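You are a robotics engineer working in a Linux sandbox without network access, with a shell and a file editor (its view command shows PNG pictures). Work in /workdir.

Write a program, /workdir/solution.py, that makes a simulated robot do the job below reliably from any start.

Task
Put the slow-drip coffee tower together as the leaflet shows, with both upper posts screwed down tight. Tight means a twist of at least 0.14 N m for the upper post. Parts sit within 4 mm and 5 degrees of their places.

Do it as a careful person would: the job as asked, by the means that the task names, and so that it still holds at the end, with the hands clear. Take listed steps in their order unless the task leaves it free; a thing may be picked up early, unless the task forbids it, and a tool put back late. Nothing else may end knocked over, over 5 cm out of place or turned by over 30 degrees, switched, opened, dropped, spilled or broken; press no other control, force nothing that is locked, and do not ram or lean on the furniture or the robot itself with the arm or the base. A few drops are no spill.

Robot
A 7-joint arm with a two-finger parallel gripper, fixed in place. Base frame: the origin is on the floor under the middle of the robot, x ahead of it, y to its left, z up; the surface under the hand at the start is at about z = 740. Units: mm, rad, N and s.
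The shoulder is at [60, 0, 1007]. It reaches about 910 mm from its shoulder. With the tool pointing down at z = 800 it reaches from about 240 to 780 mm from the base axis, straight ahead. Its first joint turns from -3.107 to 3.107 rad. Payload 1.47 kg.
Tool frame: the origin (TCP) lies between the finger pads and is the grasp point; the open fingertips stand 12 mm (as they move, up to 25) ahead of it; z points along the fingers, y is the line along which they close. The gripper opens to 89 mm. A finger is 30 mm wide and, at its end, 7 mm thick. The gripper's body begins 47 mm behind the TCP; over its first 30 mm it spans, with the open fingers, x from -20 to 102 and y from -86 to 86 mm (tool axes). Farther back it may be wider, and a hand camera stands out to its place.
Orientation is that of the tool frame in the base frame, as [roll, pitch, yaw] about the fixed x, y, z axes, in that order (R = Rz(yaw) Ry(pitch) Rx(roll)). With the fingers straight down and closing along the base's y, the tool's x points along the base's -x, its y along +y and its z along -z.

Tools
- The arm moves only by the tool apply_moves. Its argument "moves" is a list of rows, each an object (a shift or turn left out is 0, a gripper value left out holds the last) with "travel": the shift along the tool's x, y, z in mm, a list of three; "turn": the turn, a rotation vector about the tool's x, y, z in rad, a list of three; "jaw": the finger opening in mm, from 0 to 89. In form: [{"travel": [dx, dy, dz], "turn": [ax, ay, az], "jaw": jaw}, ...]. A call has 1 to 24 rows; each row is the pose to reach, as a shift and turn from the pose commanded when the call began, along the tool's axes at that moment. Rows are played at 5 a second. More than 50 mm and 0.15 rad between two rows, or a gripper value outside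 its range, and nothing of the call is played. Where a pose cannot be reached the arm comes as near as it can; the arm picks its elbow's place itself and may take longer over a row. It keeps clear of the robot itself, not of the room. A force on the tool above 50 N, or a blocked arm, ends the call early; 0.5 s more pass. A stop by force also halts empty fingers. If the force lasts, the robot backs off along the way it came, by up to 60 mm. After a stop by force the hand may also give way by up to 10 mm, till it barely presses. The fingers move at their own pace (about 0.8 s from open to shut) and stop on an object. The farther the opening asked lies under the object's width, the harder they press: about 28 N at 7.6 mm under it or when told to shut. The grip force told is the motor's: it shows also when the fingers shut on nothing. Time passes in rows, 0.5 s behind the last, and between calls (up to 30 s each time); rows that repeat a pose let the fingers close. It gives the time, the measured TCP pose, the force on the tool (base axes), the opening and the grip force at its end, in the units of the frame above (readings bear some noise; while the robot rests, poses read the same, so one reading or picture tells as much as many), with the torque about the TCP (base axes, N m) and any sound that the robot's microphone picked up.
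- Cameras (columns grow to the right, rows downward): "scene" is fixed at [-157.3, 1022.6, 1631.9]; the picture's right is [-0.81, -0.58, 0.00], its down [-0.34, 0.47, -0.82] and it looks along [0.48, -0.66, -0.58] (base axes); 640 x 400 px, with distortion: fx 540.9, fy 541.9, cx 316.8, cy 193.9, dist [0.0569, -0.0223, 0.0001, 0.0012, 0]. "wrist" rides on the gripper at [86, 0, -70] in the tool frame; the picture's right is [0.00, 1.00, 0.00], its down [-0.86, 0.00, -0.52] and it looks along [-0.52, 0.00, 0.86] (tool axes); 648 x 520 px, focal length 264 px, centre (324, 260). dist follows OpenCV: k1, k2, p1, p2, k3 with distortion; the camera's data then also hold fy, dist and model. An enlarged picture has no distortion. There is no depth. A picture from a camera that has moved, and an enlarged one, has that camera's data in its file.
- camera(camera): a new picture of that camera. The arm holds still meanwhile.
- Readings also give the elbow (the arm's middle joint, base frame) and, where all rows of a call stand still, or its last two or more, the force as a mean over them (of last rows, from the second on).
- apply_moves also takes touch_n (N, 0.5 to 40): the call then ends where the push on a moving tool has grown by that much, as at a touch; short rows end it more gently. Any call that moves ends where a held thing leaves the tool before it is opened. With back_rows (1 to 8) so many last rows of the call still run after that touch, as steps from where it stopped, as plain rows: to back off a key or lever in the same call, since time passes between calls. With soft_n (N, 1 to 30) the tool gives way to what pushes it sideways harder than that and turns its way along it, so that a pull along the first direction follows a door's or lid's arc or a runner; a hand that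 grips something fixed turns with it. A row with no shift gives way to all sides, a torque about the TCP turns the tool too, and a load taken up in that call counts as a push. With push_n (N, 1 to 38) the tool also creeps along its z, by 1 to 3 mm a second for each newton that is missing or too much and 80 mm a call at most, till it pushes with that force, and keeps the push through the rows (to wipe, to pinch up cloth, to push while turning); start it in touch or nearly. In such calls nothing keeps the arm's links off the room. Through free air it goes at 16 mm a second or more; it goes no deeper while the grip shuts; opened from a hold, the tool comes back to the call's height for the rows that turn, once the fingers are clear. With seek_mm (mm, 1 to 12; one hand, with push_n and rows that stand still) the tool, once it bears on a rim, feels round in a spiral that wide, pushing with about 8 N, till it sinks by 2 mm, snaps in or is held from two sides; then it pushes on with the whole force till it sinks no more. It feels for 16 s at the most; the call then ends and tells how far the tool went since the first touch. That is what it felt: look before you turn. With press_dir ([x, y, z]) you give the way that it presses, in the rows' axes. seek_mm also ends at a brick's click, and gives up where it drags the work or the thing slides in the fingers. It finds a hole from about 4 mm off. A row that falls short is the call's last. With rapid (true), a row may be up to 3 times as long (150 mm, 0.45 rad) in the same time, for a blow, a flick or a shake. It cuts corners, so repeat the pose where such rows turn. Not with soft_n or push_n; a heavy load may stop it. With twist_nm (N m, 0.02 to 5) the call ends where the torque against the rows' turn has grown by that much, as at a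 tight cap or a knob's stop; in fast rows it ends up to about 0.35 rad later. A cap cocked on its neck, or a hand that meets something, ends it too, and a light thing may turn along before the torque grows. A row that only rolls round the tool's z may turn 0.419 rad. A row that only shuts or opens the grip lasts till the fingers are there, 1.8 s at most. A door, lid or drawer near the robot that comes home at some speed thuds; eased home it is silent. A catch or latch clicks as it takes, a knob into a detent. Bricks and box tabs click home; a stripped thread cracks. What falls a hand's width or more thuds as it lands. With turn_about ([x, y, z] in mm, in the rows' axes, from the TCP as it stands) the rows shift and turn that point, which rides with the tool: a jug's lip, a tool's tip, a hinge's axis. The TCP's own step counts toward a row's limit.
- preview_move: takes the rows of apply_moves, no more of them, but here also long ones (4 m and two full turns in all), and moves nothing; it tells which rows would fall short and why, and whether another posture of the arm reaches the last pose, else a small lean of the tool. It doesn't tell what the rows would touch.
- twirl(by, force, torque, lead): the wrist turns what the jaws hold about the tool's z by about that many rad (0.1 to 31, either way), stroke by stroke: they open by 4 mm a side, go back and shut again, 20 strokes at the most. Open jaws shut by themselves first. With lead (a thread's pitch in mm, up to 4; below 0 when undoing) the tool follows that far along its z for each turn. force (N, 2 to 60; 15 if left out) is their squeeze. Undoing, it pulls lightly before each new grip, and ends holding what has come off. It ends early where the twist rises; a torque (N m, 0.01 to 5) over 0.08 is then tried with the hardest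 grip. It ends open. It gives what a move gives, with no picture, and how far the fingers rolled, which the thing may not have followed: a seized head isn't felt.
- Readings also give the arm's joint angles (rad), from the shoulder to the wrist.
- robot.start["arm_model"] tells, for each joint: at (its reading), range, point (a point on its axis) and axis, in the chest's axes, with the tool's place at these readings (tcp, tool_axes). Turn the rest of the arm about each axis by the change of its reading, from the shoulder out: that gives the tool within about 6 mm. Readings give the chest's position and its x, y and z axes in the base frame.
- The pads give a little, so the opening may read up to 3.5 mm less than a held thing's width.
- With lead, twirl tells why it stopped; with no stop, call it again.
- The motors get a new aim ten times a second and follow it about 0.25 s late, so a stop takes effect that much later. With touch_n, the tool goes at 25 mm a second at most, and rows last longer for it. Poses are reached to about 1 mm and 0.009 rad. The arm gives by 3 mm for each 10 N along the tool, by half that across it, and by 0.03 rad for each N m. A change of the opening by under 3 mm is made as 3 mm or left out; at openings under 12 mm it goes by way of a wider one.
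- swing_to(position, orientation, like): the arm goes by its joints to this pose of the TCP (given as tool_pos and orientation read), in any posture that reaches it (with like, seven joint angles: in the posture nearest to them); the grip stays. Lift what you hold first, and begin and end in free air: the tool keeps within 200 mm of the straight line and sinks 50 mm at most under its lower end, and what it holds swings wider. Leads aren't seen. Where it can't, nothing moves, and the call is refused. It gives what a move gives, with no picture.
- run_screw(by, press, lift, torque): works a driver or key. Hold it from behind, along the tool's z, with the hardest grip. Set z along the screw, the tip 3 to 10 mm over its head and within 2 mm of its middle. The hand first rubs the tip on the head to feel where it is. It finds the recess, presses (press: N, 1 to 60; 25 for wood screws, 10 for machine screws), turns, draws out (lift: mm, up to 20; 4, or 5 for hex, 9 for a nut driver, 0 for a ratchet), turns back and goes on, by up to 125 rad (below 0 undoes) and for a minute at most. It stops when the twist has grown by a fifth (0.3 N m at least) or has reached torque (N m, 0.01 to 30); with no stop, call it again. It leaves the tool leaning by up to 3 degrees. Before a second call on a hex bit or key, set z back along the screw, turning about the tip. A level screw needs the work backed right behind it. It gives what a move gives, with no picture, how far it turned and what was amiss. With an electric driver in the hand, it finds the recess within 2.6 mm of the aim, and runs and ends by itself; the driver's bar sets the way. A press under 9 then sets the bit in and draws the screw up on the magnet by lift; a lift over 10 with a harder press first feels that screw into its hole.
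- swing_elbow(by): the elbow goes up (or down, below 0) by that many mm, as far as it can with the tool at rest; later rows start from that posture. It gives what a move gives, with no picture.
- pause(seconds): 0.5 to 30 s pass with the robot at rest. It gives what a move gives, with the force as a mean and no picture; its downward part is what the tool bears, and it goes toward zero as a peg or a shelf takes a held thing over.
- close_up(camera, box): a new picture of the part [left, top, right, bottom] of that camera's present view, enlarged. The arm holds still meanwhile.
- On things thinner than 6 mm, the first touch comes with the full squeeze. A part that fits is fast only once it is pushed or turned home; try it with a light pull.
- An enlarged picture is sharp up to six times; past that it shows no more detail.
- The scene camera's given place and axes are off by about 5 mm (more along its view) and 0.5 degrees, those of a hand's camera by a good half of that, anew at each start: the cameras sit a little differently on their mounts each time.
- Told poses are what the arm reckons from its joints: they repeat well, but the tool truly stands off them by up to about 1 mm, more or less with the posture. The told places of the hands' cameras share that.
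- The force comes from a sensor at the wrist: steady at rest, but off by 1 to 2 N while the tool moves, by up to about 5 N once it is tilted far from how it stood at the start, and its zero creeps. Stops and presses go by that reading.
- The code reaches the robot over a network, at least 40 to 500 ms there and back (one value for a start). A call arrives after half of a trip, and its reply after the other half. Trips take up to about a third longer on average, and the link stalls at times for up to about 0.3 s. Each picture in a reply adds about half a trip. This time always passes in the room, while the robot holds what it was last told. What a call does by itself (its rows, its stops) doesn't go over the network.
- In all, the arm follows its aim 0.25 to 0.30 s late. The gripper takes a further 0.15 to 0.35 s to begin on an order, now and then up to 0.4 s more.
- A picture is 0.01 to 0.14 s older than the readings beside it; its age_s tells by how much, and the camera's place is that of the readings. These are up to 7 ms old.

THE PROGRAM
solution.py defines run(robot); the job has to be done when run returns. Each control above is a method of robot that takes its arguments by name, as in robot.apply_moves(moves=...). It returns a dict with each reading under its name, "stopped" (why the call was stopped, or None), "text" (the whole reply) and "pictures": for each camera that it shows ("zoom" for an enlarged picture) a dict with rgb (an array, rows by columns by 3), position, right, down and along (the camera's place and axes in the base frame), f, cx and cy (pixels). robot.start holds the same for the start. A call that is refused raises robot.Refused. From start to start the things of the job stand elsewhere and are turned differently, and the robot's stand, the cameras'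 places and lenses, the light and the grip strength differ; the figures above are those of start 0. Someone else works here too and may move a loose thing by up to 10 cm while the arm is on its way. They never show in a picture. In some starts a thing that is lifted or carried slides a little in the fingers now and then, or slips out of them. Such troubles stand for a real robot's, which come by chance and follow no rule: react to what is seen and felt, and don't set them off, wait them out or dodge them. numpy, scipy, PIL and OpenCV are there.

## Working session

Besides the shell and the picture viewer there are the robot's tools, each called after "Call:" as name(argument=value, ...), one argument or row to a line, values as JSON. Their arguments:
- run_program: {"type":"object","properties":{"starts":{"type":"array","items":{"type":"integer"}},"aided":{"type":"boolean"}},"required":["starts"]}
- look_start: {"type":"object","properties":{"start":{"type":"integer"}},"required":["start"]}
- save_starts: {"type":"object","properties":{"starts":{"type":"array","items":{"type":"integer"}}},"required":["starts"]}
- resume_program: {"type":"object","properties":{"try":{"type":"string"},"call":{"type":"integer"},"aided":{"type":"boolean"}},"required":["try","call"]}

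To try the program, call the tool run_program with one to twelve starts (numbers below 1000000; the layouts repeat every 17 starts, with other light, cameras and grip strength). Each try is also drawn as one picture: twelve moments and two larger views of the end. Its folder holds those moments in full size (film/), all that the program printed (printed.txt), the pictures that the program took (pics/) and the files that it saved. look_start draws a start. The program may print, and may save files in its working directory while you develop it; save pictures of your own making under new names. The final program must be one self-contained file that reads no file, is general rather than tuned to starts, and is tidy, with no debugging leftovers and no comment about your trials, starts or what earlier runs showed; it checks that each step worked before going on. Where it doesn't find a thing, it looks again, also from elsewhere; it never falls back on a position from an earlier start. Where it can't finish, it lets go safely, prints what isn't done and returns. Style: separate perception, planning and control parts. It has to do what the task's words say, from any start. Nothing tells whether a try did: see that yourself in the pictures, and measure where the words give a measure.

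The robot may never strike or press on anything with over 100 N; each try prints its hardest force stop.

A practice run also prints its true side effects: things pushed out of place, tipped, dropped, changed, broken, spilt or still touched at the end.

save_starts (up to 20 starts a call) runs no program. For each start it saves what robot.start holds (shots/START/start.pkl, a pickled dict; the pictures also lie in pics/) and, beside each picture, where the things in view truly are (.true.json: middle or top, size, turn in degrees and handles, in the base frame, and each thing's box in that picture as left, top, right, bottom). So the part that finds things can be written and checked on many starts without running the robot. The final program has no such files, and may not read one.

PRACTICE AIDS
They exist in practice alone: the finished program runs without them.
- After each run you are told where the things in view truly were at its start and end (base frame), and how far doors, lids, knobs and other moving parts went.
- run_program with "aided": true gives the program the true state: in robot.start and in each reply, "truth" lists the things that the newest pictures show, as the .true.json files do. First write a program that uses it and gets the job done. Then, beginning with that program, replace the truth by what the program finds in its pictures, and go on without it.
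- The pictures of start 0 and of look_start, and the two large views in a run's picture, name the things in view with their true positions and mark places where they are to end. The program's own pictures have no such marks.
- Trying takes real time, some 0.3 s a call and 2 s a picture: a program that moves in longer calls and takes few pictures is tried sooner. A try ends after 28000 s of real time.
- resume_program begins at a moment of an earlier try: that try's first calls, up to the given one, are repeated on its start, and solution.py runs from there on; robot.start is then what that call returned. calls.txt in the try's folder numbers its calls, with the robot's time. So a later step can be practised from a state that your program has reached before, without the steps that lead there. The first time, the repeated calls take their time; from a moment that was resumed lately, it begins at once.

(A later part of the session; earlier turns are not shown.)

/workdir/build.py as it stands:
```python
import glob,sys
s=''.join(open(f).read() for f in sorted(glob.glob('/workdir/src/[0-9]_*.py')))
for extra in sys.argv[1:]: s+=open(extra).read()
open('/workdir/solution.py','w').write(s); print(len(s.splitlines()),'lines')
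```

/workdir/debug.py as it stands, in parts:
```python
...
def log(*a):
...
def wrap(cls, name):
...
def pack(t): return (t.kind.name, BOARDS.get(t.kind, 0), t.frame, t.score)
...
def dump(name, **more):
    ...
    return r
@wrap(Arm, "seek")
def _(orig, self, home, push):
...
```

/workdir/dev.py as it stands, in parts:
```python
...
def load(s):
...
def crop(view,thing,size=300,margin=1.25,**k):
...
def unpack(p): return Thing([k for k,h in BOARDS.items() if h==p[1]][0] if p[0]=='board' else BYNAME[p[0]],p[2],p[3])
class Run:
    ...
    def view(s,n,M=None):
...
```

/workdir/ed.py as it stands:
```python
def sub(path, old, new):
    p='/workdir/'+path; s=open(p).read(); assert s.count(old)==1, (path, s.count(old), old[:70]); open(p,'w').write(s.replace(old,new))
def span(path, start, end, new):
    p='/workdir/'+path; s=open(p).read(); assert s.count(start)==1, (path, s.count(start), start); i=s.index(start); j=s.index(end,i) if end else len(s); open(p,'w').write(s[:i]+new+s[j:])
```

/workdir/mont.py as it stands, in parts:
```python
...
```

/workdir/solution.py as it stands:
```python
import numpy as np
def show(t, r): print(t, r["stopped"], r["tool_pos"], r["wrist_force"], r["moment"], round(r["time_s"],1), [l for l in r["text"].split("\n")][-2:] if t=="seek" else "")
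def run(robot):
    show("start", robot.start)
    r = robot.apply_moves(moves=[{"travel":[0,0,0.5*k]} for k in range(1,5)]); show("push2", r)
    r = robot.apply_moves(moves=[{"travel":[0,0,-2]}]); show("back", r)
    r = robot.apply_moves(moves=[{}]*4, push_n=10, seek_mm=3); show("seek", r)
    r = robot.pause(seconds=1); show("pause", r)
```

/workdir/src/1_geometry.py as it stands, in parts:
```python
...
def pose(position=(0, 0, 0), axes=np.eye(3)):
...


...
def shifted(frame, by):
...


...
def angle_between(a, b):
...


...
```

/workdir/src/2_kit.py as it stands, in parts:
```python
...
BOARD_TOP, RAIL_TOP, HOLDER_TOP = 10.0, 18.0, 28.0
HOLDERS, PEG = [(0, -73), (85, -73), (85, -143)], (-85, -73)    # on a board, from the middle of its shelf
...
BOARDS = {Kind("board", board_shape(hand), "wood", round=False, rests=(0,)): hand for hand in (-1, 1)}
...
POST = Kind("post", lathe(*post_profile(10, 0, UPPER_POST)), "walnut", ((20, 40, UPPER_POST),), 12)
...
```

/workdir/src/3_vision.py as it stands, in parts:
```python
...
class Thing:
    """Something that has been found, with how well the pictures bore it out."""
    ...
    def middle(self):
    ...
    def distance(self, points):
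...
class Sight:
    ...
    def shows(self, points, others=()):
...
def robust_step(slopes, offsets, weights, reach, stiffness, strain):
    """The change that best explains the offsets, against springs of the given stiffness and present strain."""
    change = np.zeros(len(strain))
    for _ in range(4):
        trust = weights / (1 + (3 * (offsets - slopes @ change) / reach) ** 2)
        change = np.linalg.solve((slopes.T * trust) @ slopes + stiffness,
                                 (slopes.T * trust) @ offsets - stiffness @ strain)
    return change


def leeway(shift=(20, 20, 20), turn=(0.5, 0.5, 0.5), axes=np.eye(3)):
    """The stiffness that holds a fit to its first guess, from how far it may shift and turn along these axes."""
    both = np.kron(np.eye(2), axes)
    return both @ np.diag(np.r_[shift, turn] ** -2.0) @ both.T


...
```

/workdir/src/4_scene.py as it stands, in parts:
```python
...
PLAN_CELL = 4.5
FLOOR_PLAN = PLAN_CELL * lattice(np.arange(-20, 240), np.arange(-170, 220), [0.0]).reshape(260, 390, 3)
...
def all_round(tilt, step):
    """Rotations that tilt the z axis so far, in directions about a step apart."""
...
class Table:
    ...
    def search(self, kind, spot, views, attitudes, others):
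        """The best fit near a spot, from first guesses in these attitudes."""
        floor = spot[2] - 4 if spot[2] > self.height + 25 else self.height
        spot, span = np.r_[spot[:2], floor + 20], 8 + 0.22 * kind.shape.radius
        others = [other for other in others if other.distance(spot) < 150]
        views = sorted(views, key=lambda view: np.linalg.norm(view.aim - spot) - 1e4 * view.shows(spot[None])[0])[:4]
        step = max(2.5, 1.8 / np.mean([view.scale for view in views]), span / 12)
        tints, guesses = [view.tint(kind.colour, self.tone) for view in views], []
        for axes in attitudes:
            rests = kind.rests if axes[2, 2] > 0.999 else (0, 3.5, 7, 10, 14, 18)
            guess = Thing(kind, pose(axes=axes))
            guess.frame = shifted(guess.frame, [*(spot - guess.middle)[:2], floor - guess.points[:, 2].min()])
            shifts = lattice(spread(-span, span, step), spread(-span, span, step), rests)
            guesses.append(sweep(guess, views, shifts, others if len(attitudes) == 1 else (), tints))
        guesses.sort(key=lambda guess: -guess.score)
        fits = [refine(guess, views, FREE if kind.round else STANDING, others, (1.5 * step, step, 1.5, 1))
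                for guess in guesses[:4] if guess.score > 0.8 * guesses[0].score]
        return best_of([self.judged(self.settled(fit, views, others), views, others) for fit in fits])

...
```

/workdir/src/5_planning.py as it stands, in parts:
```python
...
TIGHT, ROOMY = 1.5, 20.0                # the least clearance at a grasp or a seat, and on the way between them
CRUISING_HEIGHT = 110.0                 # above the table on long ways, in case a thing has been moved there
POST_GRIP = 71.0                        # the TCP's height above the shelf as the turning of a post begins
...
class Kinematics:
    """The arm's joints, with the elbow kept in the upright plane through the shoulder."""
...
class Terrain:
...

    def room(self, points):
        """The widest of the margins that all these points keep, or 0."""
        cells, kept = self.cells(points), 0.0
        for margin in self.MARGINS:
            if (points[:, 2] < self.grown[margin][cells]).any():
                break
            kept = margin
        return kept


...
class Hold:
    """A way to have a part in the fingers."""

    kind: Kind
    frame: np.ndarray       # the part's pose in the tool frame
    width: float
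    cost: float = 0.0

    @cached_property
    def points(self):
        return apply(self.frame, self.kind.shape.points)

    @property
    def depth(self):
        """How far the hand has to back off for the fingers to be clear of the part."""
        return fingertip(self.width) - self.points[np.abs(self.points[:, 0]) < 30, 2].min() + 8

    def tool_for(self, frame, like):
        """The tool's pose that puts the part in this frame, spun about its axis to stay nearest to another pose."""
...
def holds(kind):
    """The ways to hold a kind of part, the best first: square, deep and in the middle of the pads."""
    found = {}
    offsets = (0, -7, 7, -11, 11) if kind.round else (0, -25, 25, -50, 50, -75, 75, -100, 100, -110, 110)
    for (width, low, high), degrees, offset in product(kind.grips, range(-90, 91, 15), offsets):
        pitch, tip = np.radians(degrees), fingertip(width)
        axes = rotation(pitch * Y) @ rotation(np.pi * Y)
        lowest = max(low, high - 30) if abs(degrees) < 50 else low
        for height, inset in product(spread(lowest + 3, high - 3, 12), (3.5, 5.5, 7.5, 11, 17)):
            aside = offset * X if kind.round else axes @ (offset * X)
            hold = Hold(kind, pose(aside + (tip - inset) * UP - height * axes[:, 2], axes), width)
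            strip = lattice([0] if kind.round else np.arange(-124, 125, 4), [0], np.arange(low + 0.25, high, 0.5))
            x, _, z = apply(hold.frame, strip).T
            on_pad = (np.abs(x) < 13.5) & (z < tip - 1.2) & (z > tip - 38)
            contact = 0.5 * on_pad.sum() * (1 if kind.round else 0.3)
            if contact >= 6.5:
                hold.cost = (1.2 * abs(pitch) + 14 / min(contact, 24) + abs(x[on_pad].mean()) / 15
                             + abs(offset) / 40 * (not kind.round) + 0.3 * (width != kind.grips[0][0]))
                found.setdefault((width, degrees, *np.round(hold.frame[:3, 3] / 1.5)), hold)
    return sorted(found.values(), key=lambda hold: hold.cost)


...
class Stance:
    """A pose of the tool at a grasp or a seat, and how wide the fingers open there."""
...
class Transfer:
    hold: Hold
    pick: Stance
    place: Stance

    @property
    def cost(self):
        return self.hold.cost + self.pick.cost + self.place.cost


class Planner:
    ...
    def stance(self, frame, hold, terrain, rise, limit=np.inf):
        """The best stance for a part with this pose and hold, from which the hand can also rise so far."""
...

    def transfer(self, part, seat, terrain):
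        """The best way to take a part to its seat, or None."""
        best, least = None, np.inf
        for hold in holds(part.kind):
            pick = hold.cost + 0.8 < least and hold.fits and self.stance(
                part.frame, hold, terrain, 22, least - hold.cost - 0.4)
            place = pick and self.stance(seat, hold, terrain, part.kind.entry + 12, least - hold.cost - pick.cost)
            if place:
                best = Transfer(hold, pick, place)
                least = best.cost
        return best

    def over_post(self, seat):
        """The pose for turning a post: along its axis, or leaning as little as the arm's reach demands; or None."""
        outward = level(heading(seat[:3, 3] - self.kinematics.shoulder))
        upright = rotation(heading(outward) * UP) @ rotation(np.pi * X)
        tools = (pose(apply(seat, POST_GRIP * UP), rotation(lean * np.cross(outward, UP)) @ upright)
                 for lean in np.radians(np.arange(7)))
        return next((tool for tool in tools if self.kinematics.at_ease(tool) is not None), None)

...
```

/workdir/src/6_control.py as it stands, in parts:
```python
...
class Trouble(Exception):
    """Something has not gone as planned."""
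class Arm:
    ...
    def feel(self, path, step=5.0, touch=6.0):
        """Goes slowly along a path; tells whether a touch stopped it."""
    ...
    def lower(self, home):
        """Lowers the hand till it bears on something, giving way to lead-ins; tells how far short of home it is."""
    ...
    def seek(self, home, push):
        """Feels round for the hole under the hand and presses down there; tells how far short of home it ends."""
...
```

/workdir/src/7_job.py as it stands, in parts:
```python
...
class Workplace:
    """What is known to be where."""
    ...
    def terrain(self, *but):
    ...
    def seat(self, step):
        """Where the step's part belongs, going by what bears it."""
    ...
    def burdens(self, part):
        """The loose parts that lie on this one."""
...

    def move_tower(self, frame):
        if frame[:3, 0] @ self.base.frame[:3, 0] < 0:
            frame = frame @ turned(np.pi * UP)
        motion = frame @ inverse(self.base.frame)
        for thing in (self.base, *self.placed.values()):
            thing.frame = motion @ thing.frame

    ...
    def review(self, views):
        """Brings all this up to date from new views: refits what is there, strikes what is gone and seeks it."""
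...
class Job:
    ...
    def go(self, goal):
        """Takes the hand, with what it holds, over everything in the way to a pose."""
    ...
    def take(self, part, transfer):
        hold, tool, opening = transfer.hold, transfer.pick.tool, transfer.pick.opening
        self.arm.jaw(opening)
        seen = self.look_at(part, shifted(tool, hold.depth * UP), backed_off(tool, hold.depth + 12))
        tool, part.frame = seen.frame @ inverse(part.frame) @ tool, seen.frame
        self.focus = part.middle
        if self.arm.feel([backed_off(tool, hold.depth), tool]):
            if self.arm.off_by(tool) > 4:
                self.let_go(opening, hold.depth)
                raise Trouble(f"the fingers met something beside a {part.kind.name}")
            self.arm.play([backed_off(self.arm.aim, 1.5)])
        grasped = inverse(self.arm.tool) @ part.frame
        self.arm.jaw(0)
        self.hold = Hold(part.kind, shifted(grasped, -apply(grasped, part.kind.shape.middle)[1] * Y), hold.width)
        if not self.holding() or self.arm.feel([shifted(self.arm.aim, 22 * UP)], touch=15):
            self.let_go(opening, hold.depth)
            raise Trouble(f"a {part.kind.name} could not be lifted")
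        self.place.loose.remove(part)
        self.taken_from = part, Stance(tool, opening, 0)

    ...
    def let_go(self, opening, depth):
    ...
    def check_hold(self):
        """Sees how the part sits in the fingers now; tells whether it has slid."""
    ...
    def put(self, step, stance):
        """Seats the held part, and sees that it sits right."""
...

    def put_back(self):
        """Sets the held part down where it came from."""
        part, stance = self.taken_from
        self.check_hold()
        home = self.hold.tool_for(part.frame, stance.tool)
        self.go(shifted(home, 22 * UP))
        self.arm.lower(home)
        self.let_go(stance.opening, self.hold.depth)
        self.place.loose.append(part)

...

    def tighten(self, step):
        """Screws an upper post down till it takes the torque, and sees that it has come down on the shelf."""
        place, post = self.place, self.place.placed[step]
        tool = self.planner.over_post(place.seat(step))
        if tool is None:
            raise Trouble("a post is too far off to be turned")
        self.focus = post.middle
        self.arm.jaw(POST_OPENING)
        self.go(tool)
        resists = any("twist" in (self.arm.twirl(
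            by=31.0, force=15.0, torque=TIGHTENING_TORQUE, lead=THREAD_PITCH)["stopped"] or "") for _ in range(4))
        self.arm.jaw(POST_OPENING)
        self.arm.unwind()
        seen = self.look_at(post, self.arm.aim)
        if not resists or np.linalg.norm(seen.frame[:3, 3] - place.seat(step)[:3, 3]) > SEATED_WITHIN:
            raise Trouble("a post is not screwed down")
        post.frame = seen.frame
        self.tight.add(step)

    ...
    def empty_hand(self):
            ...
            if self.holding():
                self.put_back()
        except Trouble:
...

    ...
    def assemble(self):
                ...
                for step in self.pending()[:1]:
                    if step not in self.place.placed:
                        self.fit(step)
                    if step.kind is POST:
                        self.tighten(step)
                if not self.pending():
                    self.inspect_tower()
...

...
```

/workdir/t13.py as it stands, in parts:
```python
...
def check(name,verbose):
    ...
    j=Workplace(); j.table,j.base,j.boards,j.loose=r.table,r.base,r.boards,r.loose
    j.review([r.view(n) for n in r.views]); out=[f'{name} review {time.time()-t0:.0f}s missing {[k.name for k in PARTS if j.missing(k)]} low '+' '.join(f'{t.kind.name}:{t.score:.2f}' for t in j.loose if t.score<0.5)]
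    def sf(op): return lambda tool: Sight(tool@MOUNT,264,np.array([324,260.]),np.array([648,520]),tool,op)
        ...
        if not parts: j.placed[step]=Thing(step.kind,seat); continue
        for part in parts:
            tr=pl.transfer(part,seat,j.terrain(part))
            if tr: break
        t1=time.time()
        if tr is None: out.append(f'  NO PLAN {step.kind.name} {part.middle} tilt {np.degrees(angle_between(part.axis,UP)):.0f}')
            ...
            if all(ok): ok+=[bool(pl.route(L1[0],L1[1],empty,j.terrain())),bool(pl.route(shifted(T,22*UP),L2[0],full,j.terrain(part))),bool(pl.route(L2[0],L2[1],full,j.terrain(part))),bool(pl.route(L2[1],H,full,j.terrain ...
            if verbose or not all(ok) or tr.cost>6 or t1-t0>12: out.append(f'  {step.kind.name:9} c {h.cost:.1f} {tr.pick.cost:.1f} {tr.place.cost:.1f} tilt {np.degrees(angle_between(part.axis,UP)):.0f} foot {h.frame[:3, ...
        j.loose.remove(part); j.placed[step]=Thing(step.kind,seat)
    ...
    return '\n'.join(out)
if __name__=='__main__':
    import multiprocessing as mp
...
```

```bash
cd /workdir && python3 - <<'EOF'
from ed import *
sub('src/4_scene.py',"for guess in guesses[:4] if guess.score > 0.8 * guesses[0].score]","for guess in guesses[:4] if guess is guesses[0] or guess.score > 0.8 * guesses[0].score]")
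sub('t13.py',"""    j.review([r.view(n) for n in r.views]); out=""","""    f=f'tmp/rev_{name}.pkl'
    if os.path.exists(f) and '-r' not in sys.argv:
        b,bo,lo=pickle.load(open(f,'rb')); j.base=unpack(b); j.boards=[unpack(p) for p in bo]; j.loose=[unpack(p) for p in lo]
    else:
        j.review([r.view(n) for n in r.views]); pack=lambda t:(t.kind.name,BOARDS.get(t.kind,0),t.frame,t.score); pickle.dump((pack(j.base),[pack(t) for t in j.boards],[pack(t) for t in j.loose]),open(f,'wb'))
    out=""")
span('t13.py',"if __name__",None,'''def safe(n):
    try: return check(n,'-v' in sys.argv)
    except Exception:
        import traceback; return n+traceback.format_exc()[-400:]
if __name__=='__main__':
    import multiprocessing as mp
    with mp.Pool(2) as p:
        for o in p.imap(safe,[n for n in sys.argv[1:] if n[0]!='-']): print(o,flush=True)
''')
EOF
time timeout 570 python3 t13.py 013_start{0,1,2,3,4,5,6,7}
```

```text
013_start0 review 27s missing [] low 
  funnel    c 1.9 0.8 3.5 tilt 0 foot [-0.  0. 31.] ax [ 0.  0. -1.] pz -1.0 -1.0  9s
  funnel    c 1.9 0.8 3.5 tilt 0 foot [-0.  0. 31.] ax [ 0.  0. -1.] pz -1.0 -1.0  9s
  finial    c 3.9 1.7 5.0 tilt 92 foot [18.  0. 21.] ax [-1.  0. -0.] pz -1.0 -0.0  2s
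013_start1 review 71s missing [] low 
  funnel    c 1.9 0.8 3.5 tilt 0 foot [-0.  0. 31.] ax [ 0.  0. -1.] pz -1.0 -1.0  8s
  funnel    c 1.9 0.8 3.5 tilt 0 foot [-0.  0. 31.] ax [ 0.  0. -1.] pz -1.0 -1.0  5s
  finial    c 3.9 2.0 4.9 tilt 91 foot [18.  0. 21.] ax [-1.  0. -0.] pz -1.0 0.0  2s
  NO PLAN finial [ 11.87 725.1  749.22] tilt 89
013_start2 review 13s missing [] low 
  funnel    c 1.9 0.8 3.5 tilt 0 foot [-0.  0. 31.] ax [ 0.  0. -1.] pz -1.0 -1.0  6s
  funnel    c 1.9 0.8 3.5 tilt 0 foot [-0.  0. 31.] ax [ 0.  0. -1.] pz -1.0 -1.0  7s
  shelf     c 5.0 2.0 0.7 tilt 0 foot [93.  0. 78.] ax [ 0.5  0.  -0.9] pz -0.9 -0.9  2s
013_start3 review 68s missing [] low server:0.48
  funnel    c 1.9 1.0 3.5 tilt 0 foot [-0.  0. 31.] ax [ 0.  0. -1.] pz -1.0 -1.0  5s
  funnel    c 2.3 1.3 3.5 tilt 0 foot [-7.  0. 31.] ax [ 0.  0. -1.] pz -1.0 -1.0  3s
  finial    c 3.9 2.3 5.3 tilt 94 foot [18.  0. 21.] ax [-1.  0. -0.] pz -1.0 -0.0  1s
013_start4 review 16s missing [] low 
  funnel    c 1.9 0.8 3.5 tilt 0 foot [-0.  0. 31.] ax [ 0.  0. -1.] pz -1.0 -1.0  6s
  funnel    c 1.9 0.8 3.5 tilt 0 foot [-0.  0. 31.] ax [ 0.  0. -1.] pz -1.0 -1.0  4s
  spreader  c 3.8 0.9 2.0 tilt 28 foot [-27.   0.  37.] ax [ 0.7  0.  -0.7] pz -1.0 -0.7  2s
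013_start5 review 69s missing [] low 
  funnel    c 1.9 0.8 3.5 tilt 0 foot [-0.  0. 31.] ax [ 0.  0. -1.] pz -1.0 -1.0  5s
  funnel    c 1.9 0.8 3.5 tilt 0 foot [-0.  0. 31.] ax [ 0.  0. -1.] pz -1.0 -1.0  6s
  spreader  c 3.1 1.6 2.4 tilt 36 foot [22.  0. 38.] ax [-0.5  0.  -0.9] pz -1.0 -0.9  2s
  finial    c 3.9 2.3 5.1 tilt 94 foot [18.  0. 21.] ax [-1.  0. -0.] pz -1.0 -0.0  1s
  globe     c 3.1 1.0 2.0 tilt 83 foot [33.  0. 27.] ax [-1.   0.  -0.3] pz -1.0 -0.3  3s
013_start6 review 60s missing [] low 
  funnel    c 1.9 0.8 3.5 tilt 0 foot [-0.  0. 31.] ax [ 0.  0. -1.] pz -1.0 -1.0  6s
  funnel    c 1.9 0.8 3.5 tilt 0 foot [-0.  0. 31.] ax [ 0.  0. -1.] pz -1.0 -1.0  5s
  twirl lean 2.0 looks 2 route True
  finial    c 2.9 2.1 1.8 tilt 3 foot [-14.   0.  30.] ax [ 0.3  0.  -1. ] pz -1.0 -1.0  2s
  finial    c 3.8 1.9 1.2 tilt 5 foot [-19.   0.  29.] ax [ 0.7  0.  -0.7] pz -0.7 -0.7  3s
  globe     c 3.2 1.9 1.8 tilt 80 foot [40.  0. 29.] ax [-1.   0.  -0.3] pz -0.9 -0.3  2s
013_start7 review 99s missing [] low 
  funnel    c 1.9 0.8 3.5 tilt 0 foot [-0.  0. 31.] ax [ 0.  0. -1.] pz -1.0 -1.0  4s
  funnel    c 1.9 0.8 3.5 tilt 0 foot [-0.  0. 31.] ax [ 0.  0. -1.] pz -1.0 -1.0  4s
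  spreader  c 3.1 1.4 2.3 tilt 31 foot [22.  0. 38.] ax [-0.5  0.  -0.9] pz -1.0 -0.9  2s
  NO PLAN valve [ 391.27 -122.71  761.79] tilt 90
real	8m23.073s
user	13m55.507s
sys	0m0.904s
```

```bash
cd /workdir && cat > t19.py <<'EOF'
from dev import *
from collections import Counter
name,spot,idx=sys.argv[1],np.array(eval(sys.argv[2]),float),int(sys.argv[3])
r=Run(name,'before0'); kin=Kinematics(r.start); pl=Planner(kin); j=Workplace(); j.table=r.table
b,bo,lo=pickle.load(open(f'tmp/rev_{name}.pkl','rb')); j.base=unpack(b); j.boards=[unpack(p) for p in bo]; j.loose=[unpack(p) for p in lo]
part=min(j.loose,key=lambda p:np.linalg.norm(p.middle-spot))
for s in j.steps[:idx]:
    j.loose.remove([p for p in j.loose if p.kind is s.kind and p is not part][0]); j.placed[s]=Thing(s.kind,j.seat(s))
step=j.steps[idx]; ter=j.terrain(part); print(step.kind.name,part.frame[:3,3],part.axis,'low',part.points[:,2].min())
C=Counter()
for h in holds(part.kind):
    if h.fits and abs(h.frame[2,2])<0.8:
        a=pl.stance(part.frame,h,ter,22); b=pl.stance(j.seat(step),h,ter,step.kind.entry+12)
        C[int(round(np.degrees(np.arctan2(h.frame[0,2],-h.frame[2,2])))),bool(a),bool(b)]+=1
print(sorted(C.items()))
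V=[v for v in (r.view(n) for n in r.views) if v.shows(part.middle[None])[0]]; V.sort(key=lambda v:np.linalg.norm(v.aim-part.middle))
cv2.imwrite(sys.argv[4],np.hstack([crop(v,part,300,6) for v in V[:4]]))
EOF
python3 t19.py 013_start1 12,725,749 15 tmp/a1.png & python3 t19.py 013_start7 391,-122,761 13 tmp/a2.png; wait; python3 -c "
import cv2,numpy as np; cv2.imwrite('/workdir/tmp/a.png',np.vstack([cv2.imread(f'/workdir/tmp/a{k}.png') for k in (1,2)]))"
```

```text
finial [ 11.38 712.61 749.08] [0.04 1.   0.01] low 739.0975762520465
[((-90, False, False), 30), ((-90, False, True), 5), ((-75, False, False), 34), ((-75, False, True), 2), ((-60, False, False), 35), ((-60, False, True), 1), ((-45, False, False), 45), ((-45, False, True), 4), ((45, False, False), 45), ((45, False, True), 4), ((60, False, False), 35), ((60, False, True), 1), ((75, False, False), 34), ((75, False, True), 2), ((90, False, False), 30), ((90, False, True), 5)]
valve [ 406.07 -131.08  761.68] [-0.87  0.49  0.01] low 749.6129241906505
[((-90, False, False), 30), ((-90, False, True), 5), ((-75, False, False), 35), ((-75, False, True), 5), ((-60, False, False), 36), ((-60, False, True), 4), ((-45, False, False), 39), ((-45, False, True), 9), ((45, False, False), 39), ((45, False, True), 9), ((60, False, False), 36), ((60, False, True), 4), ((75, False, False), 35), ((75, False, True), 5), ((90, False, False), 30), ((90, False, True), 5)]
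```

View /workdir/tmp/a.png

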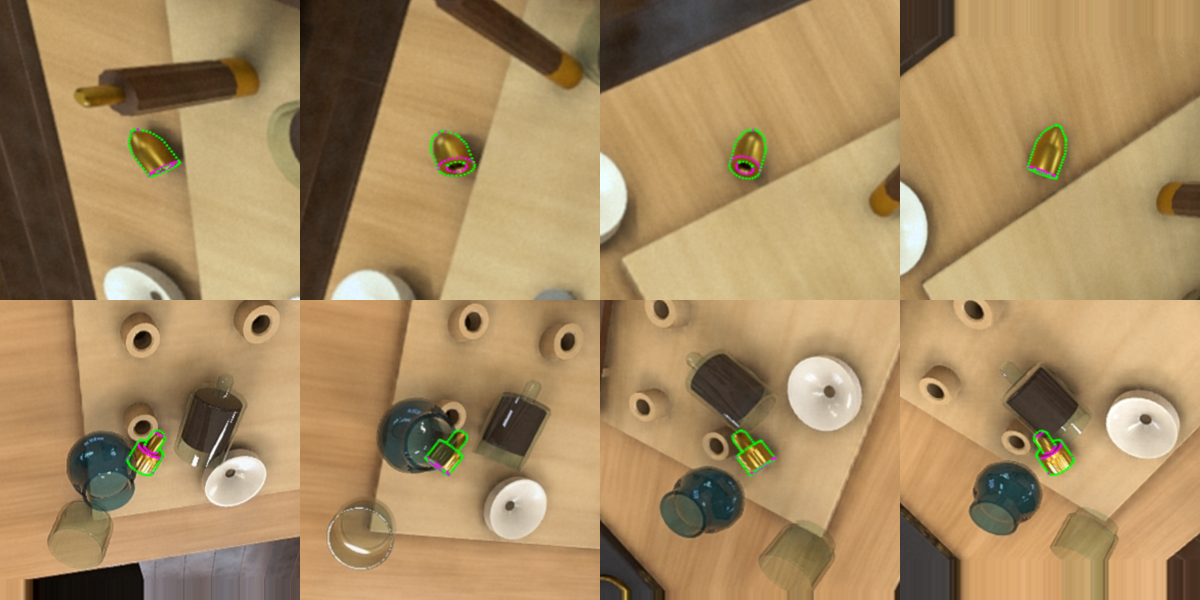

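```bash
cd /workdir && python3 - <<'EOF'
from ed import *
K,V,S,P,C,J='src/2_kit.py','src/3_vision.py','src/4_scene.py','src/5_planning.py','src/6_control.py','src/7_job.py'
sub(P,"    def room(self, points):",'''    def open_spot(self, table):
        """The middle of a wide, flat and handy patch of the table or of a board."""
        spots = []
        for height in (table.height, table.height + BOARD_TOP):
            flat = np.uint8(table.top & (np.abs(self.heights[1::3, 1::3] - height) < 2))
            width = np.minimum(PLAN_CELL * cv2.distanceTransform(flat, cv2.DIST_L2, 3), 90)
            merit = width - np.abs(np.linalg.norm(FLOOR_PLAN, axis=2) - 520) / 8
            spots.append((merit.max(), FLOOR_PLAN.reshape(-1, 3)[merit.argmax()] + height * UP))
        return max(spots, key=lambda spot: spot[0])[1]

    def room(self, points):''')
sub(P,"""    for (width, low, high), degrees, offset in product(kind.grips, range(-90, 91, 15), offsets):""",
"""    pitches = range(-150, 151, 15) if kind.round else range(-45, 46, 15)
    for (width, low, high), degrees, offset in product(kind.grips, pitches, offsets):""")
span(P,"    def transfer(self, part, seat, terrain):","    def over_post(",'''    def transfer(self, part, seat, terrain, choice=None):
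        """The best way to take a part to a seat, by any hold or by one of a choice; None if there is none."""
        best, least = None, np.inf
        for hold in choice or holds(part.kind):
            if hold.cost + 0.8 < least and hold.can_lift(part.frame) and hold.can_lift(seat) and hold.fits:
                pick = self.stance(part.frame, hold, terrain, LIFT, least - hold.cost - 0.4)
                place = pick and self.stance(seat, hold, terrain, part.kind.entry + 12, least - hold.cost - pick.cost)
                if place:
                    best = Transfer(hold, pick, seat, place)
                    least = best.cost
        return best

    def removal(self, part, berths, terrain):
        """The way to take a part to the first of these berths that it can be taken to, or None."""
        choice = [hold for hold in holds(part.kind)
                  if hold.can_lift(part.frame) and hold.fits and self.stance(part.frame, hold, terrain, LIFT)]
        return next(filter(None, (choice and self.transfer(part, berth, terrain, choice) for berth in berths)), None)

''')
sub(P,"""    pick: Stance
    place: Stance
""","""    pick: Stance
    seat: np.ndarray
    place: Stance
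""")
sub(P,"    @cached_property\n    def fits(self):",'''    def can_lift(self, frame):
        """Whether a part in this frame can be held so without the fingers pointing upward."""
        return abs(angle_between(self.frame[:3, 2], -UP) - angle_between(frame[:3, 2], UP)) < np.pi / 2 + 0.05

    @cached_property
    def fits(self):''')
sub(P,"CRUISING_HEIGHT = 110.0","LIFT = 22.0                             # takes a part out of its holder\nCRUISING_HEIGHT = 110.0")
sub(J,"    def move_tower(self, frame):",'''    def berths(self, part):
        """Poses in which a part could be set aside, the handiest first: upright, lying, or tipped to right itself."""
        kind, berths = part.kind, []
        for board, (x, y) in product(self.boards if kind.spout else (), HOLDERS):
            holder = Thing(kind, board.frame @ pose([BOARDS[board.kind] * x, y, HOLDER_TOP - kind.entry]))
            if all(other.distance(holder.middle) > 55 for other in self.loose):
                berths.append(holder.frame)
        spot = self.terrain(part).open_spot(self.table)
        for tilt in (0,) * (not kind.spout) + (90, 60) * kind.round:
            for axes in all_round(np.radians(tilt), np.pi / 2):
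                thing = Thing(kind, pose(axes=axes))
                berths.append(shifted(thing.frame, spot - [*thing.middle[:2], thing.points[:, 2].min()]))
        return berths

    def move_tower(self, frame):''')
sub(J,"self.arm.feel([shifted(self.arm.aim, 22 * UP)], touch=15):","self.arm.feel([shifted(self.arm.aim, LIFT * UP)], touch=15):")
sub(J,"self.taken_from = part, Stance(tool, opening, 0)","self.taken_from = part.frame, Stance(tool, opening, 0)")
span(J,"    def put_back(self):","    def tighten(self, step):",'''    def set_down(self, frame, stance):
        """Sets the held part down off the tower."""
        self.check_hold()
        home = self.hold.tool_for(frame, stance.tool)
        self.go(shifted(home, LIFT * UP))
        if self.arm.lower(home) > 8:
            self.arm.seek(home, 10.0)
        self.place.loose.append(Thing(self.hold.kind, self.arm.tool @ self.hold.frame))
        self.let_go(stance.opening, self.hold.depth)

    def make_room(self, parts):
        """Sets one of these parts down more handily, or else moves one of their neighbours away."""
        place = self.place
        gaps = {other: min(other.distance(part.probes).min() for part in parts) for other in place.loose}
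        for mover in sorted((other for other in gaps if gaps[other] < 80 and not place.burdens(other)), key=gaps.get):
            transfer = self.planner.removal(mover, place.berths(mover), place.terrain(mover))
            if transfer:
                self.take(mover, transfer)
                return self.set_down(transfer.seat, transfer.place)
        raise Trouble(f"no {parts[0].kind.name} can be reached")

    def fit(self, step):
        """Takes a part of the step's kind to its seat, or makes room for that."""
        place, seat = self.place, self.place.seat(step)
        parts = [part for part in place.loose if part.kind is step.kind]
        if not parts:
            raise Trouble(f"no {step.kind.name} is to be found")
        for part in sorted(parts, key=lambda part: np.linalg.norm(part.middle - seat[:3, 3])):
            transfer = not place.burdens(part) and self.planner.transfer(part, seat, place.terrain(part))
            if transfer:
                self.take(part, transfer)
                return self.put(step, transfer.place)
        return self.make_room(parts)

''')
sub(J,"                self.put_back()","                self.set_down(*self.taken_from)")
sub(J,"""                    if step not in self.place.placed:
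                        self.fit(step)
                    if step.kind is POST:
                        self.tighten(step)
""","""                    if step in self.place.placed:
                        self.tighten(step)
                    else:
                        self.fit(step)
""")
sub('t13.py',"""        for part in parts:
            tr=pl.transfer(part,seat,j.terrain(part))
            if tr: break
""","""        for _ in range(4):
            parts=sorted((p for p in j.loose if p.kind is step.kind),key=lambda p:np.linalg.norm(p.middle-seat[:3,3]))
            for part in parts:
                tr=not j.burdens(part) and pl.transfer(part,seat,j.terrain(part)) or None
                if tr: break
            if tr: break
            gaps = {other: min(other.distance(p.probes).min() for p in parts) for other in j.loose}
            for mover in sorted((other for other in gaps if gaps[other] < 80 and not j.burdens(other)), key=gaps.get):
                mv=pl.removal(mover,j.berths(mover),j.terrain(mover))
                if mv: out.append(f'  for {step.kind.name} move {mover.kind.name} {mover.middle} to {mv.seat[:3,3]} {mv.seat[:3,2]} c {mv.hold.cost:.1f} {mv.pick.cost:.1f} {mv.place.cost:.1f} ax {mv.hold.frame[:3,2]}'); mover.frame=mv.seat; break
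            else: break
""")
sub('t13.py',"tr.cost>6 or t1-t0>12","(tr.cost>7.5) or t1-t0>12")
sub('debug.py','@wrap(Arm, "seek")','''@wrap(Job, "set_down")
def _(orig, self, frame, stance):
    log("  set down", frame[:3, 3], frame[:3, 2]); return orig(self, frame, stance)
@wrap(Arm, "seek")''')
EOF
time timeout 570 python3 t13.py 013_start{1,7,0,2}
```

```text
013_start1 review 0s missing [] low 
  finial    c 3.9 2.0 4.9 tilt 91 foot [18.  0. 21.] ax [-1.  0. -0.] pz -1.0 0.0  2s
  for finial move finial [ 11.87 725.1  749.22] to [190.   387.   749.94] [1. 0. 0.] c 4.3 4.0 2.0 ax [0.97 0.   0.26]
  finial    c 3.9 1.6 5.2 tilt 90 foot [18.  0. 21.] ax [-1.  0. -0.] pz -1.0 0.0  4s
013_start7 review 0s missing [] low 
  for valve move globe [400.01 -77.59 784.26] to [ 486.4  -199.99  755.77] [-0. -0.  1.] c 1.5 0.4 0.4 ax [ 0.  0. -1.]
  valve     c 3.9 0.8 2.7 tilt 90 foot [38.  0. 21.] ax [-1.  0. -0.] pz -1.0 -0.0  18s
013_start0 review 0s missing [] low 
  finial    c 3.9 1.7 5.0 tilt 92 foot [18.  0. 21.] ax [-1.  0. -0.] pz -1.0 -0.0  1s
013_start2 review 0s missing [] low 
  shelf     c 5.0 2.0 0.7 tilt 0 foot [93.  0. 78.] ax [ 0.5  0.  -0.9] pz -0.9 -0.9  2s
real	2m11.940s
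user	3m54.017s
sys	0m0.205s
```

```bash
cd /workdir && python3 build.py debug.py
```

```text
1923 lines
```

Call:
run_program(
  starts=[0,6,7,8],
)

```text
start 0: the program ran to its end; ended at 1509 s after 749 calls; force stops 0; side effects: none; picture: runs/015_start0/film.png
truly, at the start (base frame, mm): tower base middle [522.0, 74.0, 793.0], turned -152.0 degrees; drip server middle [369.0, 248.0, 772.0], turned 34.0 degrees; server funnel middle [365.0, 435.0, 759.0], turned -154.0 degrees; grounds cylinder middle [537.0, 350.0, 786.0], turned -90.0 degrees; drip spreader middle [518.0, 515.0, 753.0], turned -4.0 degrees; drip valve middle [444.0, 293.0, 767.0], turned 88.0 degrees; water globe middle [537.0, 265.0, 790.0], turned -90.0 degrees; globe lid middle [467.0, 350.0, 764.0], turned -90.0 degrees; post finial middle [416.0, 524.0, 752.0], turned 2.0 degrees; tower shelf middle [610.0, 350.0, 762.0], turned -90.0 degrees; drip server middle [370.0, -129.0, 772.0], turned 178.0 degrees; server funnel middle [396.0, -221.0, 759.0], turned 73.0 degrees; grounds cylinder middle [497.0, -412.0, 774.0], turned -32.0 degrees; drip spreader middle [414.0, -403.0, 753.0], turned -67.0 degrees; drip valve middle [428.0, -83.0, 757.0], turned -33.0 degrees; water globe middle [499.0, -94.0, 766.0], turned 63.0 degrees
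truly, at the end (base frame, mm): tower base middle [522.0, 74.0, 793.0], turned -152.0 degrees; drip server middle [562.0, 94.0, 774.0], turned -21.0 degrees; server funnel middle [563.0, 93.0, 799.0], turned 158.0 degrees; grounds cylinder middle [484.0, 53.0, 851.0], turned -117.0 degrees; drip spreader middle [565.0, 97.0, 886.0], turned -19.0 degrees; drip valve middle [564.0, 95.0, 927.0], turned 63.0 degrees; water globe middle [565.0, 94.0, 966.0], turned -100.0 degrees; globe lid middle [485.0, 53.0, 1007.0], turned -131.0 degrees; post finial middle [427.0, 24.0, 938.0], turned -61.0 degrees; tower shelf middle [523.0, 74.0, 829.0], turned -152.0 degrees; drip server middle [484.0, 53.0, 774.0], turned -163.0 degrees; server funnel middle [484.0, 53.0, 799.0], turned 121.0 degrees; grounds cylinder middle [564.0, 96.0, 851.0], turned 31.0 degrees; drip spreader middle [486.0, 54.0, 886.0], turned -28.0 degrees; drip valve middle [484.0, 53.0, 927.0], turned -6.0 degrees; water globe middle [484.0, 54.0, 966.0], turned -58.0 degrees
The tower is complete.
3 troubles

start 6: the program ran to its end; ended at 1268 s after 520 calls; force stops 0; side effects: none; picture: runs/015_start6/film.png
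truly, at the start (base frame, mm): tower base middle [455.0, 458.0, 793.0], turned 43.0 degrees; drip server middle [199.0, 504.0, 772.0], turned -45.0 degrees; server funnel middle [139.0, 564.0, 759.0], turned -45.0 degrees; grounds cylinder middle [238.0, 663.0, 786.0], turned -45.0 degrees; drip spreader middle [119.0, 647.0, 763.0], turned -146.0 degrees; drip valve middle [130.0, 465.0, 757.0], turned -96.0 degrees; water globe middle [396.0, 520.0, 766.0], turned -171.0 degrees; globe lid middle [189.0, 613.0, 764.0], turned -45.0 degrees; post finial middle [24.0, 664.0, 752.0], turned -65.0 degrees; tower shelf middle [290.0, 714.0, 762.0], turned -45.0 degrees; drip server middle [503.0, 200.0, 772.0], turned -45.0 degrees; server funnel middle [643.0, 92.0, 759.0], turned 16.0 degrees; grounds cylinder middle [662.0, 239.0, 786.0], turned -45.0 degrees; drip spreader middle [735.0, 65.0, 753.0], turned 33.0 degrees; drip valve middle [469.0, 265.0, 757.0], turned -22.0 degrees; water globe middle [602.0, 299.0, 790.0], turned -45.0 degrees
truly, at the end (base frame, mm): tower base middle [454.0, 457.0, 793.0], turned 42.0 degrees; drip server middle [421.0, 427.0, 774.0], turned -88.0 degrees; server funnel middle [422.0, 427.0, 799.0], turned -71.0 degrees; grounds cylinder middle [422.0, 427.0, 851.0], turned -71.0 degrees; drip spreader middle [423.0, 428.0, 886.0], turned 174.0 degrees; drip valve middle [488.0, 487.0, 927.0], turned -88.0 degrees; water globe middle [396.0, 520.0, 766.0], turned -171.0 degrees; globe lid middle [189.0, 613.0, 764.0], turned -45.0 degrees; post finial middle [79.0, 719.0, 752.0], turned -112.0 degrees; tower shelf middle [455.0, 457.0, 829.0], turned -138.0 degrees; drip server middle [488.0, 487.0, 774.0], turned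 37.0 degrees; server funnel middle [488.0, 488.0, 799.0], turned 66.0 degrees; grounds cylinder middle [489.0, 488.0, 851.0], turned 31.0 degrees; drip spreader middle [490.0, 489.0, 886.0], turned -52.0 degrees; drip valve middle [422.0, 426.0, 927.0], turned 2.0 degrees; water globe middle [602.0, 299.0, 790.0], turned -45.0 degrees
                                                ^^^^^^^^^^^^^^^^^^^^^^^^^^^^^^^^^^^^^^^
RuntimeError: too many troubles

4 troubles

start 7: the program ran to its end; ended at 1278 s after 483 calls; force stops 0; side effects: none; picture: runs/015_start7/film.png
truly, at the start (base frame, mm): tower base middle [452.0, 143.0, 793.0], turned -28.0 degrees; drip server middle [291.0, 319.0, 768.0], turned -133.0 degrees; server funnel middle [400.0, 393.0, 759.0], turned 55.0 degrees; grounds cylinder middle [487.0, 400.0, 786.0], turned -90.0 degrees; drip spreader middle [412.0, 539.0, 760.0], turned 161.0 degrees; drip valve middle [417.0, 315.0, 769.0], turned -90.0 degrees; water globe middle [487.0, 315.0, 790.0], turned -90.0 degrees; globe lid middle [278.0, 453.0, 754.0], turned -112.0 degrees; post finial middle [357.0, 573.0, 752.0], turned -79.0 degrees; tower shelf middle [560.0, 400.0, 762.0], turned -90.0 degrees; drip server middle [316.0, -58.0, 769.0], turned -37.0 degrees; server funnel middle [347.0, -200.0, 759.0], turned -90.0 degrees; grounds cylinder middle [421.0, -170.0, 771.0], turned 76.0 degrees; drip spreader middle [351.0, -329.0, 763.0], turned 91.0 degrees; drip valve middle [391.0, -123.0, 762.0], turned 60.0 degrees; water globe middle [400.0, -78.0, 784.0], turned 100.0 degrees
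truly, at the end (base frame, mm): tower base middle [453.0, 143.0, 793.0], turned -28.0 degrees; drip server middle [414.0, 164.0, 774.0], turned -123.0 degrees; server funnel middle [493.0, 122.0, 799.0], turned 30.0 degrees; grounds cylinder middle [494.0, 121.0, 851.0], turned -116.0 degrees; drip spreader middle [419.0, 580.0, 751.0], turned 57.0 degrees; drip valve middle [417.0, 315.0, 769.0], turned -90.0 degrees; water globe middle [487.0, 315.0, 790.0], turned -90.0 degrees; globe lid middle [278.0, 453.0, 754.0], turned -112.0 degrees; post finial middle [402.0, -244.0, 762.0], turned -71.0 degrees; tower shelf middle [454.0, 142.0, 829.0], turned 152.0 degrees; drip server middle [493.0, 122.0, 774.0], turned 75.0 degrees; server funnel middle [414.0, 164.0, 799.0], turned -44.0 degrees; grounds cylinder middle [414.0, 163.0, 851.0], turned 13.0 degrees; drip valve middle [391.0, -123.0, 762.0], turned 60.0 degrees; water globe middle [400.0, -78.0, 784.0], turned 100.0 degrees; globe lid middle [494.0, -347.0, 755.0], turned -179.0 degrees
                                                ^^^^^^^^^^^^^^^^^^^^^^^^^^^^^^^^^^^^^^^
RuntimeError: too many troubles

6 troubles

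start 8: the program ran to its end; ended at 1575 s after 781 calls; force stops 0; side effects: none; picture: runs/015_start8/film.png
truly, at the start (base frame, mm): tower base middle [460.0, 407.0, 793.0], turned -105.0 degrees; drip server middle [179.0, 496.0, 772.0], turned 138.0 degrees; server funnel middle [27.0, 521.0, 750.0], turned 3.0 degrees; grounds cylinder middle [203.0, 627.0, 786.0], turned -45.0 degrees; drip spreader middle [39.0, 614.0, 763.0], turned 45.0 degrees; drip valve middle [94.0, 450.0, 757.0], turned 65.0 degrees; water globe middle [263.0, 567.0, 790.0], turned -45.0 degrees; globe lid middle [153.0, 578.0, 764.0], turned -45.0 degrees; post finial middle [46.0, 706.0, 752.0], turned 83.0 degrees; tower shelf middle [254.0, 679.0, 762.0], turned -45.0 degrees; drip server middle [468.0, 164.0, 772.0], turned -45.0 degrees; server funnel middle [528.0, 104.0, 759.0], turned -45.0 degrees; grounds cylinder middle [719.0, 53.0, 774.0], turned 94.0 degrees; drip spreader middle [607.0, 52.0, 763.0], turned 111.0 degrees; drip valve middle [518.0, 214.0, 769.0], turned -45.0 degrees; water globe middle [567.0, 263.0, 790.0], turned -45.0 degrees
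truly, at the end (base frame, mm): tower base middle [460.0, 407.0, 793.0], turned -105.0 degrees; drip server middle [472.0, 452.0, 774.0], turned 145.0 degrees; server funnel middle [472.0, 451.0, 799.0], turned 5.0 degrees; grounds cylinder middle [450.0, 365.0, 851.0], turned -80.0 degrees; drip spreader middle [474.0, 453.0, 886.0], turned -7.0 degrees; drip valve middle [473.0, 452.0, 927.0], turned 24.0 degrees; water globe middle [473.0, 452.0, 966.0], turned -70.0 degrees; globe lid middle [473.0, 452.0, 1007.0], turned -85.0 degrees; post finial middle [487.0, 512.0, 938.0], turned -131.0 degrees; tower shelf middle [461.0, 408.0, 922.0], turned -105.0 degrees; drip server middle [450.0, 364.0, 774.0], turned 11.0 degrees; server funnel middle [451.0, 364.0, 799.0], turned -8.0 degrees; grounds cylinder middle [473.0, 452.0, 851.0], turned 140.0 degrees; drip spreader middle [451.0, 366.0, 886.0], turned 149.0 degrees; drip valve middle [450.0, 365.0, 927.0], turned -30.0 degrees; water globe middle [451.0, 365.0, 966.0], turned -21.0 degrees
                                                ^^^^^^^^^^^^^^^^^^^^^^^^^^^^^^^^^^^^^^^
RuntimeError: too many troubles

5 troubles
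```

```bash
cd /workdir; for s in 0 6 7 8; do echo "== $s"; grep -E "TROUBLE|SEEK|SLID|gone|left True|set down" runs/015_start$s/log.txt | cut -c1-150 | head -24; done
```

```text
== 0
[113 34 c59]     gone shelf [ 609.9 -250.4  762.2] tilt 0.0 score 0.81
[113 34 c59]     gone shelf [610.2 350.1 762.2] tilt 0.0 score 0.78
[310 55 c160]     SEEK 10.0 to [ 1.06 -1.75 -1.5 ] 55.6
[544 61 c243]     SLID 72 d [-2.49 -0.08  1.28] [-0.   0.8  0. ] score 0.70
[556 62 c250]     SEEK 10.0 to [-1.4  -0.21  1.46] 19.6
[1004 96 c461]     SLID 130 d [-4.37 -0.22  4.2 ] [-0.  11.6  0. ] score 0.76
[1022 96 c469]     SEEK 10.0 to [2.12 0.4  0.28] 19.6
[1061 99 c492]     SLID 137 d [-0.7  -0.08  2.2 ] [ 0.   1.2 -0. ] score 0.79
[1061 99 c492] TROUBLE a finial has slid too far in the fingers [603.  139.6 982.7] 18.4
[1061 99 c492]   set down [ 555.06 -387.15  749.36] [-0.07 -1.   -0.01]
[1106 100 c513]     gone lid [ 467.1 -250.3  764.2] tilt 0.0 score 0.80
[1106 100 c513]     gone finial [ 555.2 -399.9  748.8] tilt 90.2 score 0.00
[1342 118 c665]     left True finial -108.0 there 0.36 d [ 0.61  0.21 -3.82] [-0. -0.  0.] score 0.50
[1342 119 c665]     left True spreader -45.0 there 0.35 d [1.4  0.33 0.46] [ 5.2 -0.6 -0.1] score 0.64
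[1342 119 c665]     gone spreader [483.8  53.4 886.7] tilt 0.0 score 0.00
[1342 119 c665]     gone finial [426.3  24.1 940.3] tilt 0.0 score 0.00
[1364 123 c674]   set down [ 449.97 -288.    750.24] [ 0. -0.  1.]
[1364 123 c675]     SLID 185 d [-4.93 -0.08  4.37] [ 0.   8.3 -0. ] score 0.78
[1379 124 c681] TROUBLE no spreader can be reached [ 460.3 -294.7  814.7] 32.0
[1399 130 c693]     gone spreader [485.2  53.8 887.1] tilt 5.2 score 0.64
[1399 130 c693]     gone finial [ 449.1 -287.2  759.5] tilt 0.0 score 0.00
[1427 136 c703] TROUBLE a finial is not where it was [ 427.6 -268.9  802.9] 31.6
[1448 138 c714]     gone finial [ 452.6 -292.6  757.4] tilt 128.4 score 0.49
== 6
[125 73 c59]     gone shelf [290.1 714.9 760.9] tilt 0.0 score 0.82
[125 73 c59]     gone shelf [714.3 290.7 760.9] tilt 0.0 score 0.82
[741 104 c267] TROUBLE a post is not screwed down [501.7 490.1 922.4] 36.5
[764 106 c277]     gone globe [395.8 519.9 764.7] tilt 85.4 score 0.53
[897 113 c334]     SEEK 10.0 to [ 0.39 -0.09 -1.71] 42.5
[1168 141 c478] TROUBLE a move fell short (None) [ 319.3  494.5 1096. ] 19.5
[1168 141 c478]   set down [ 23.84 663.4  738.18] [ 0. -0.  1.]
[1215 143 c498]     gone lid [188.5 613.2 762.9] tilt 0.0 score 0.66
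[1215 143 c498]     gone finial [ 24.1 663.2 748.9] tilt 0.2 score 0.00
[1248 146 c512] TROUBLE a move fell short (None) [ 306.6  505.9 1092.8] 18.8
[1248 146 c512]   set down [ 23.43 663.23 737.31] [ 0. -0.  1.]
[1268 147 c520] TROUBLE a move fell short (None) [ 144.5  503.2 1119.5] 31.5
    if len(TROUBLES) > 7 or (len(TROUBLES) > 2 and len(set(TROUBLES[-3:])) == 1): raise RuntimeError("too many troubles")
== 7
[132 117 c60]     gone shelf [ 560.2 -199.7  762.1] tilt 0.0 score 0.81
[132 117 c60]     gone shelf [560.6 400.4 762.1] tilt 0.0 score 0.80
[238 127 c99] TROUBLE a server could not be lifted [272.3 319.6 854. ] 66.4
[257 138 c108]     gone funnel [400.5 393.5 759.2] tilt 0.0 score 0.77
[257 138 c108]     gone lid [278.4 453.7 754.1] tilt 0.0 score 0.71
[257 138 c108]     gone server [291.4 319.7 767.2] tilt 17.2 score 0.53
[257 138 c108]     gone valve [417.4 315.5 769.2] tilt 0.0 score 0.63
[960 175 c361] TROUBLE a move fell short (stopped in row 5: the held thing left the tool; the commanded pose is now the measured one) [413.1 555.7 901
[986 188 c372]     gone finial [356.9 574.  751.8] tilt 6.2 score 0.61
[1036 192 c387] TROUBLE a move fell short (stopped in row 15: the held thing left the tool; the commanded pose is now the measured one) [507.9 -16.7 9
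[1055 196 c397]     gone shelf [ 560.2 -199.9  761.9] tilt 0.0 score 0.72
[1055 196 c397]     gone globe [400.  -77.5 784.2] tilt 0.0 score 0.71
[1055 196 c397]     gone lid [ 493.8 -346.7  755.5] tilt 6.3 score 0.62
[1055 196 c397]     gone valve [ 391.2 -122.7  762. ] tilt 89.6 score 0.65
[1115 217 c424]     gone shelf [ 560.  -199.7  762.7] tilt 0.0 score 0.72
[1115 217 c424]     gone globe [400.  -77.7 784.8] tilt 0.0 score 0.64
[1115 217 c424]     gone globe [487.3 315.4 790.2] tilt 0.0 score 0.68
[1115 217 c424]     gone lid [278.4 453.6 754.3] tilt 0.0 score 0.65
[1115 217 c424]     gone lid [ 494.3 -350.8  753.8] tilt 5.8 score 0.76
[1115 217 c424]     gone valve [ 391.1 -122.6  762. ] tilt 88.9 score 0.49
[1115 217 c424]     gone valve [417.1 315.4 769.5] tilt 3.1 score 0.58
[1115 217 c424]     gone finial [357.  573.5 752.2] tilt 0.0 score 0.58
[1115 217 c424]     gone finial [ 396.9 -361.5  751.9] tilt 4.7 score 0.61
[1115 217 c424]     gone spreader [419.2 580.1 751.6] tilt 120.5 score 0.47
== 8
[111 89 c58]     gone shelf [678.2 255.2 762. ] tilt 0.0 score 0.83
[111 89 c58]     gone shelf [253.5 679.6 762. ] tilt 0.0 score 0.76
[335 109 c180] TROUBLE a base is not where it was [361.9 431.  892.8] 50.1
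[335 109 c180]   set down [677.86 255.45 758.92] [-0. -0.  1.]
[371 112 c196]     gone globe [566.6 263.7 790.1] tilt 0.0 score 0.71
[371 112 c196]     gone valve [516.9 214.  769.1] tilt 0.0 score 0.65
[371 112 c196]     gone shelf [678.1 255.2 763. ] tilt 0.2 score 0.00
[609 118 c275]     SLID 81 d [-1.95  0.07  1.3 ] [ 0.1  0.3 -0. ] score 0.73
[981 140 c442]     SLID 125 d [-1.82  0.25  1.76] [0.  1.5 0. ] score 0.76
[1052 151 c482] TROUBLE a finial is not where it was [768.2 108.8 809.8] 32.0
[1078 156 c493]     gone lid [599.3 175.9 764. ] tilt 0.0 score 0.45
[1078 156 c493]     gone finial [771.5 102.1 752.5] tilt 0.0 score 0.65
[1156 163 c537]     SLID 152 d [-0.26  0.15  2.1 ] [-0.   4.4  0. ] score 0.73
[1335 177 c653]     left True finial -108.0 there 0.38 d [ 0.62  0.05 -3.93] [-0. -0. -0.] score 0.59
[1335 178 c653]     left True spreader -45.0 there 0.41 d [1.35 0.41 1.37] [ 1.8  6.4 -0. ] score 0.53
[1335 178 c653]     gone spreader [449.  366.3 885.3] tilt 0.0 score 0.00
[1335 178 c653]     gone finial [432.4 303.  940. ] tilt 0.0 score 0.00
[1358 182 c662]   set down [314.97 414.   740.04] [ 0. -0.  1.]
[1358 182 c663]     SLID 190 d [-3.45 -0.01  2.13] [ 0.   1.1 -0. ] score 0.76
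[1373 183 c669] TROUBLE no spreader can be reached [316.8 417.  805.7] 31.6
[1393 185 c680]     gone spreader [450.4 366.8 886.7] tilt 6.6 score 0.53
[1393 185 c680]     gone finial [315.5 414.2 750.2] tilt 0.1 score 0.00
[1457 193 c718]     left True finial -108.0 there 0.32 d [-0.73 -0.83 -3.01] [-0. -0. -0.] score 0.57
[1457 193 c718]     left True spreader -45.0 there 0.39 d [1.47 0.37 0.89] [2.6 7.4 0. ] score 0.56
```

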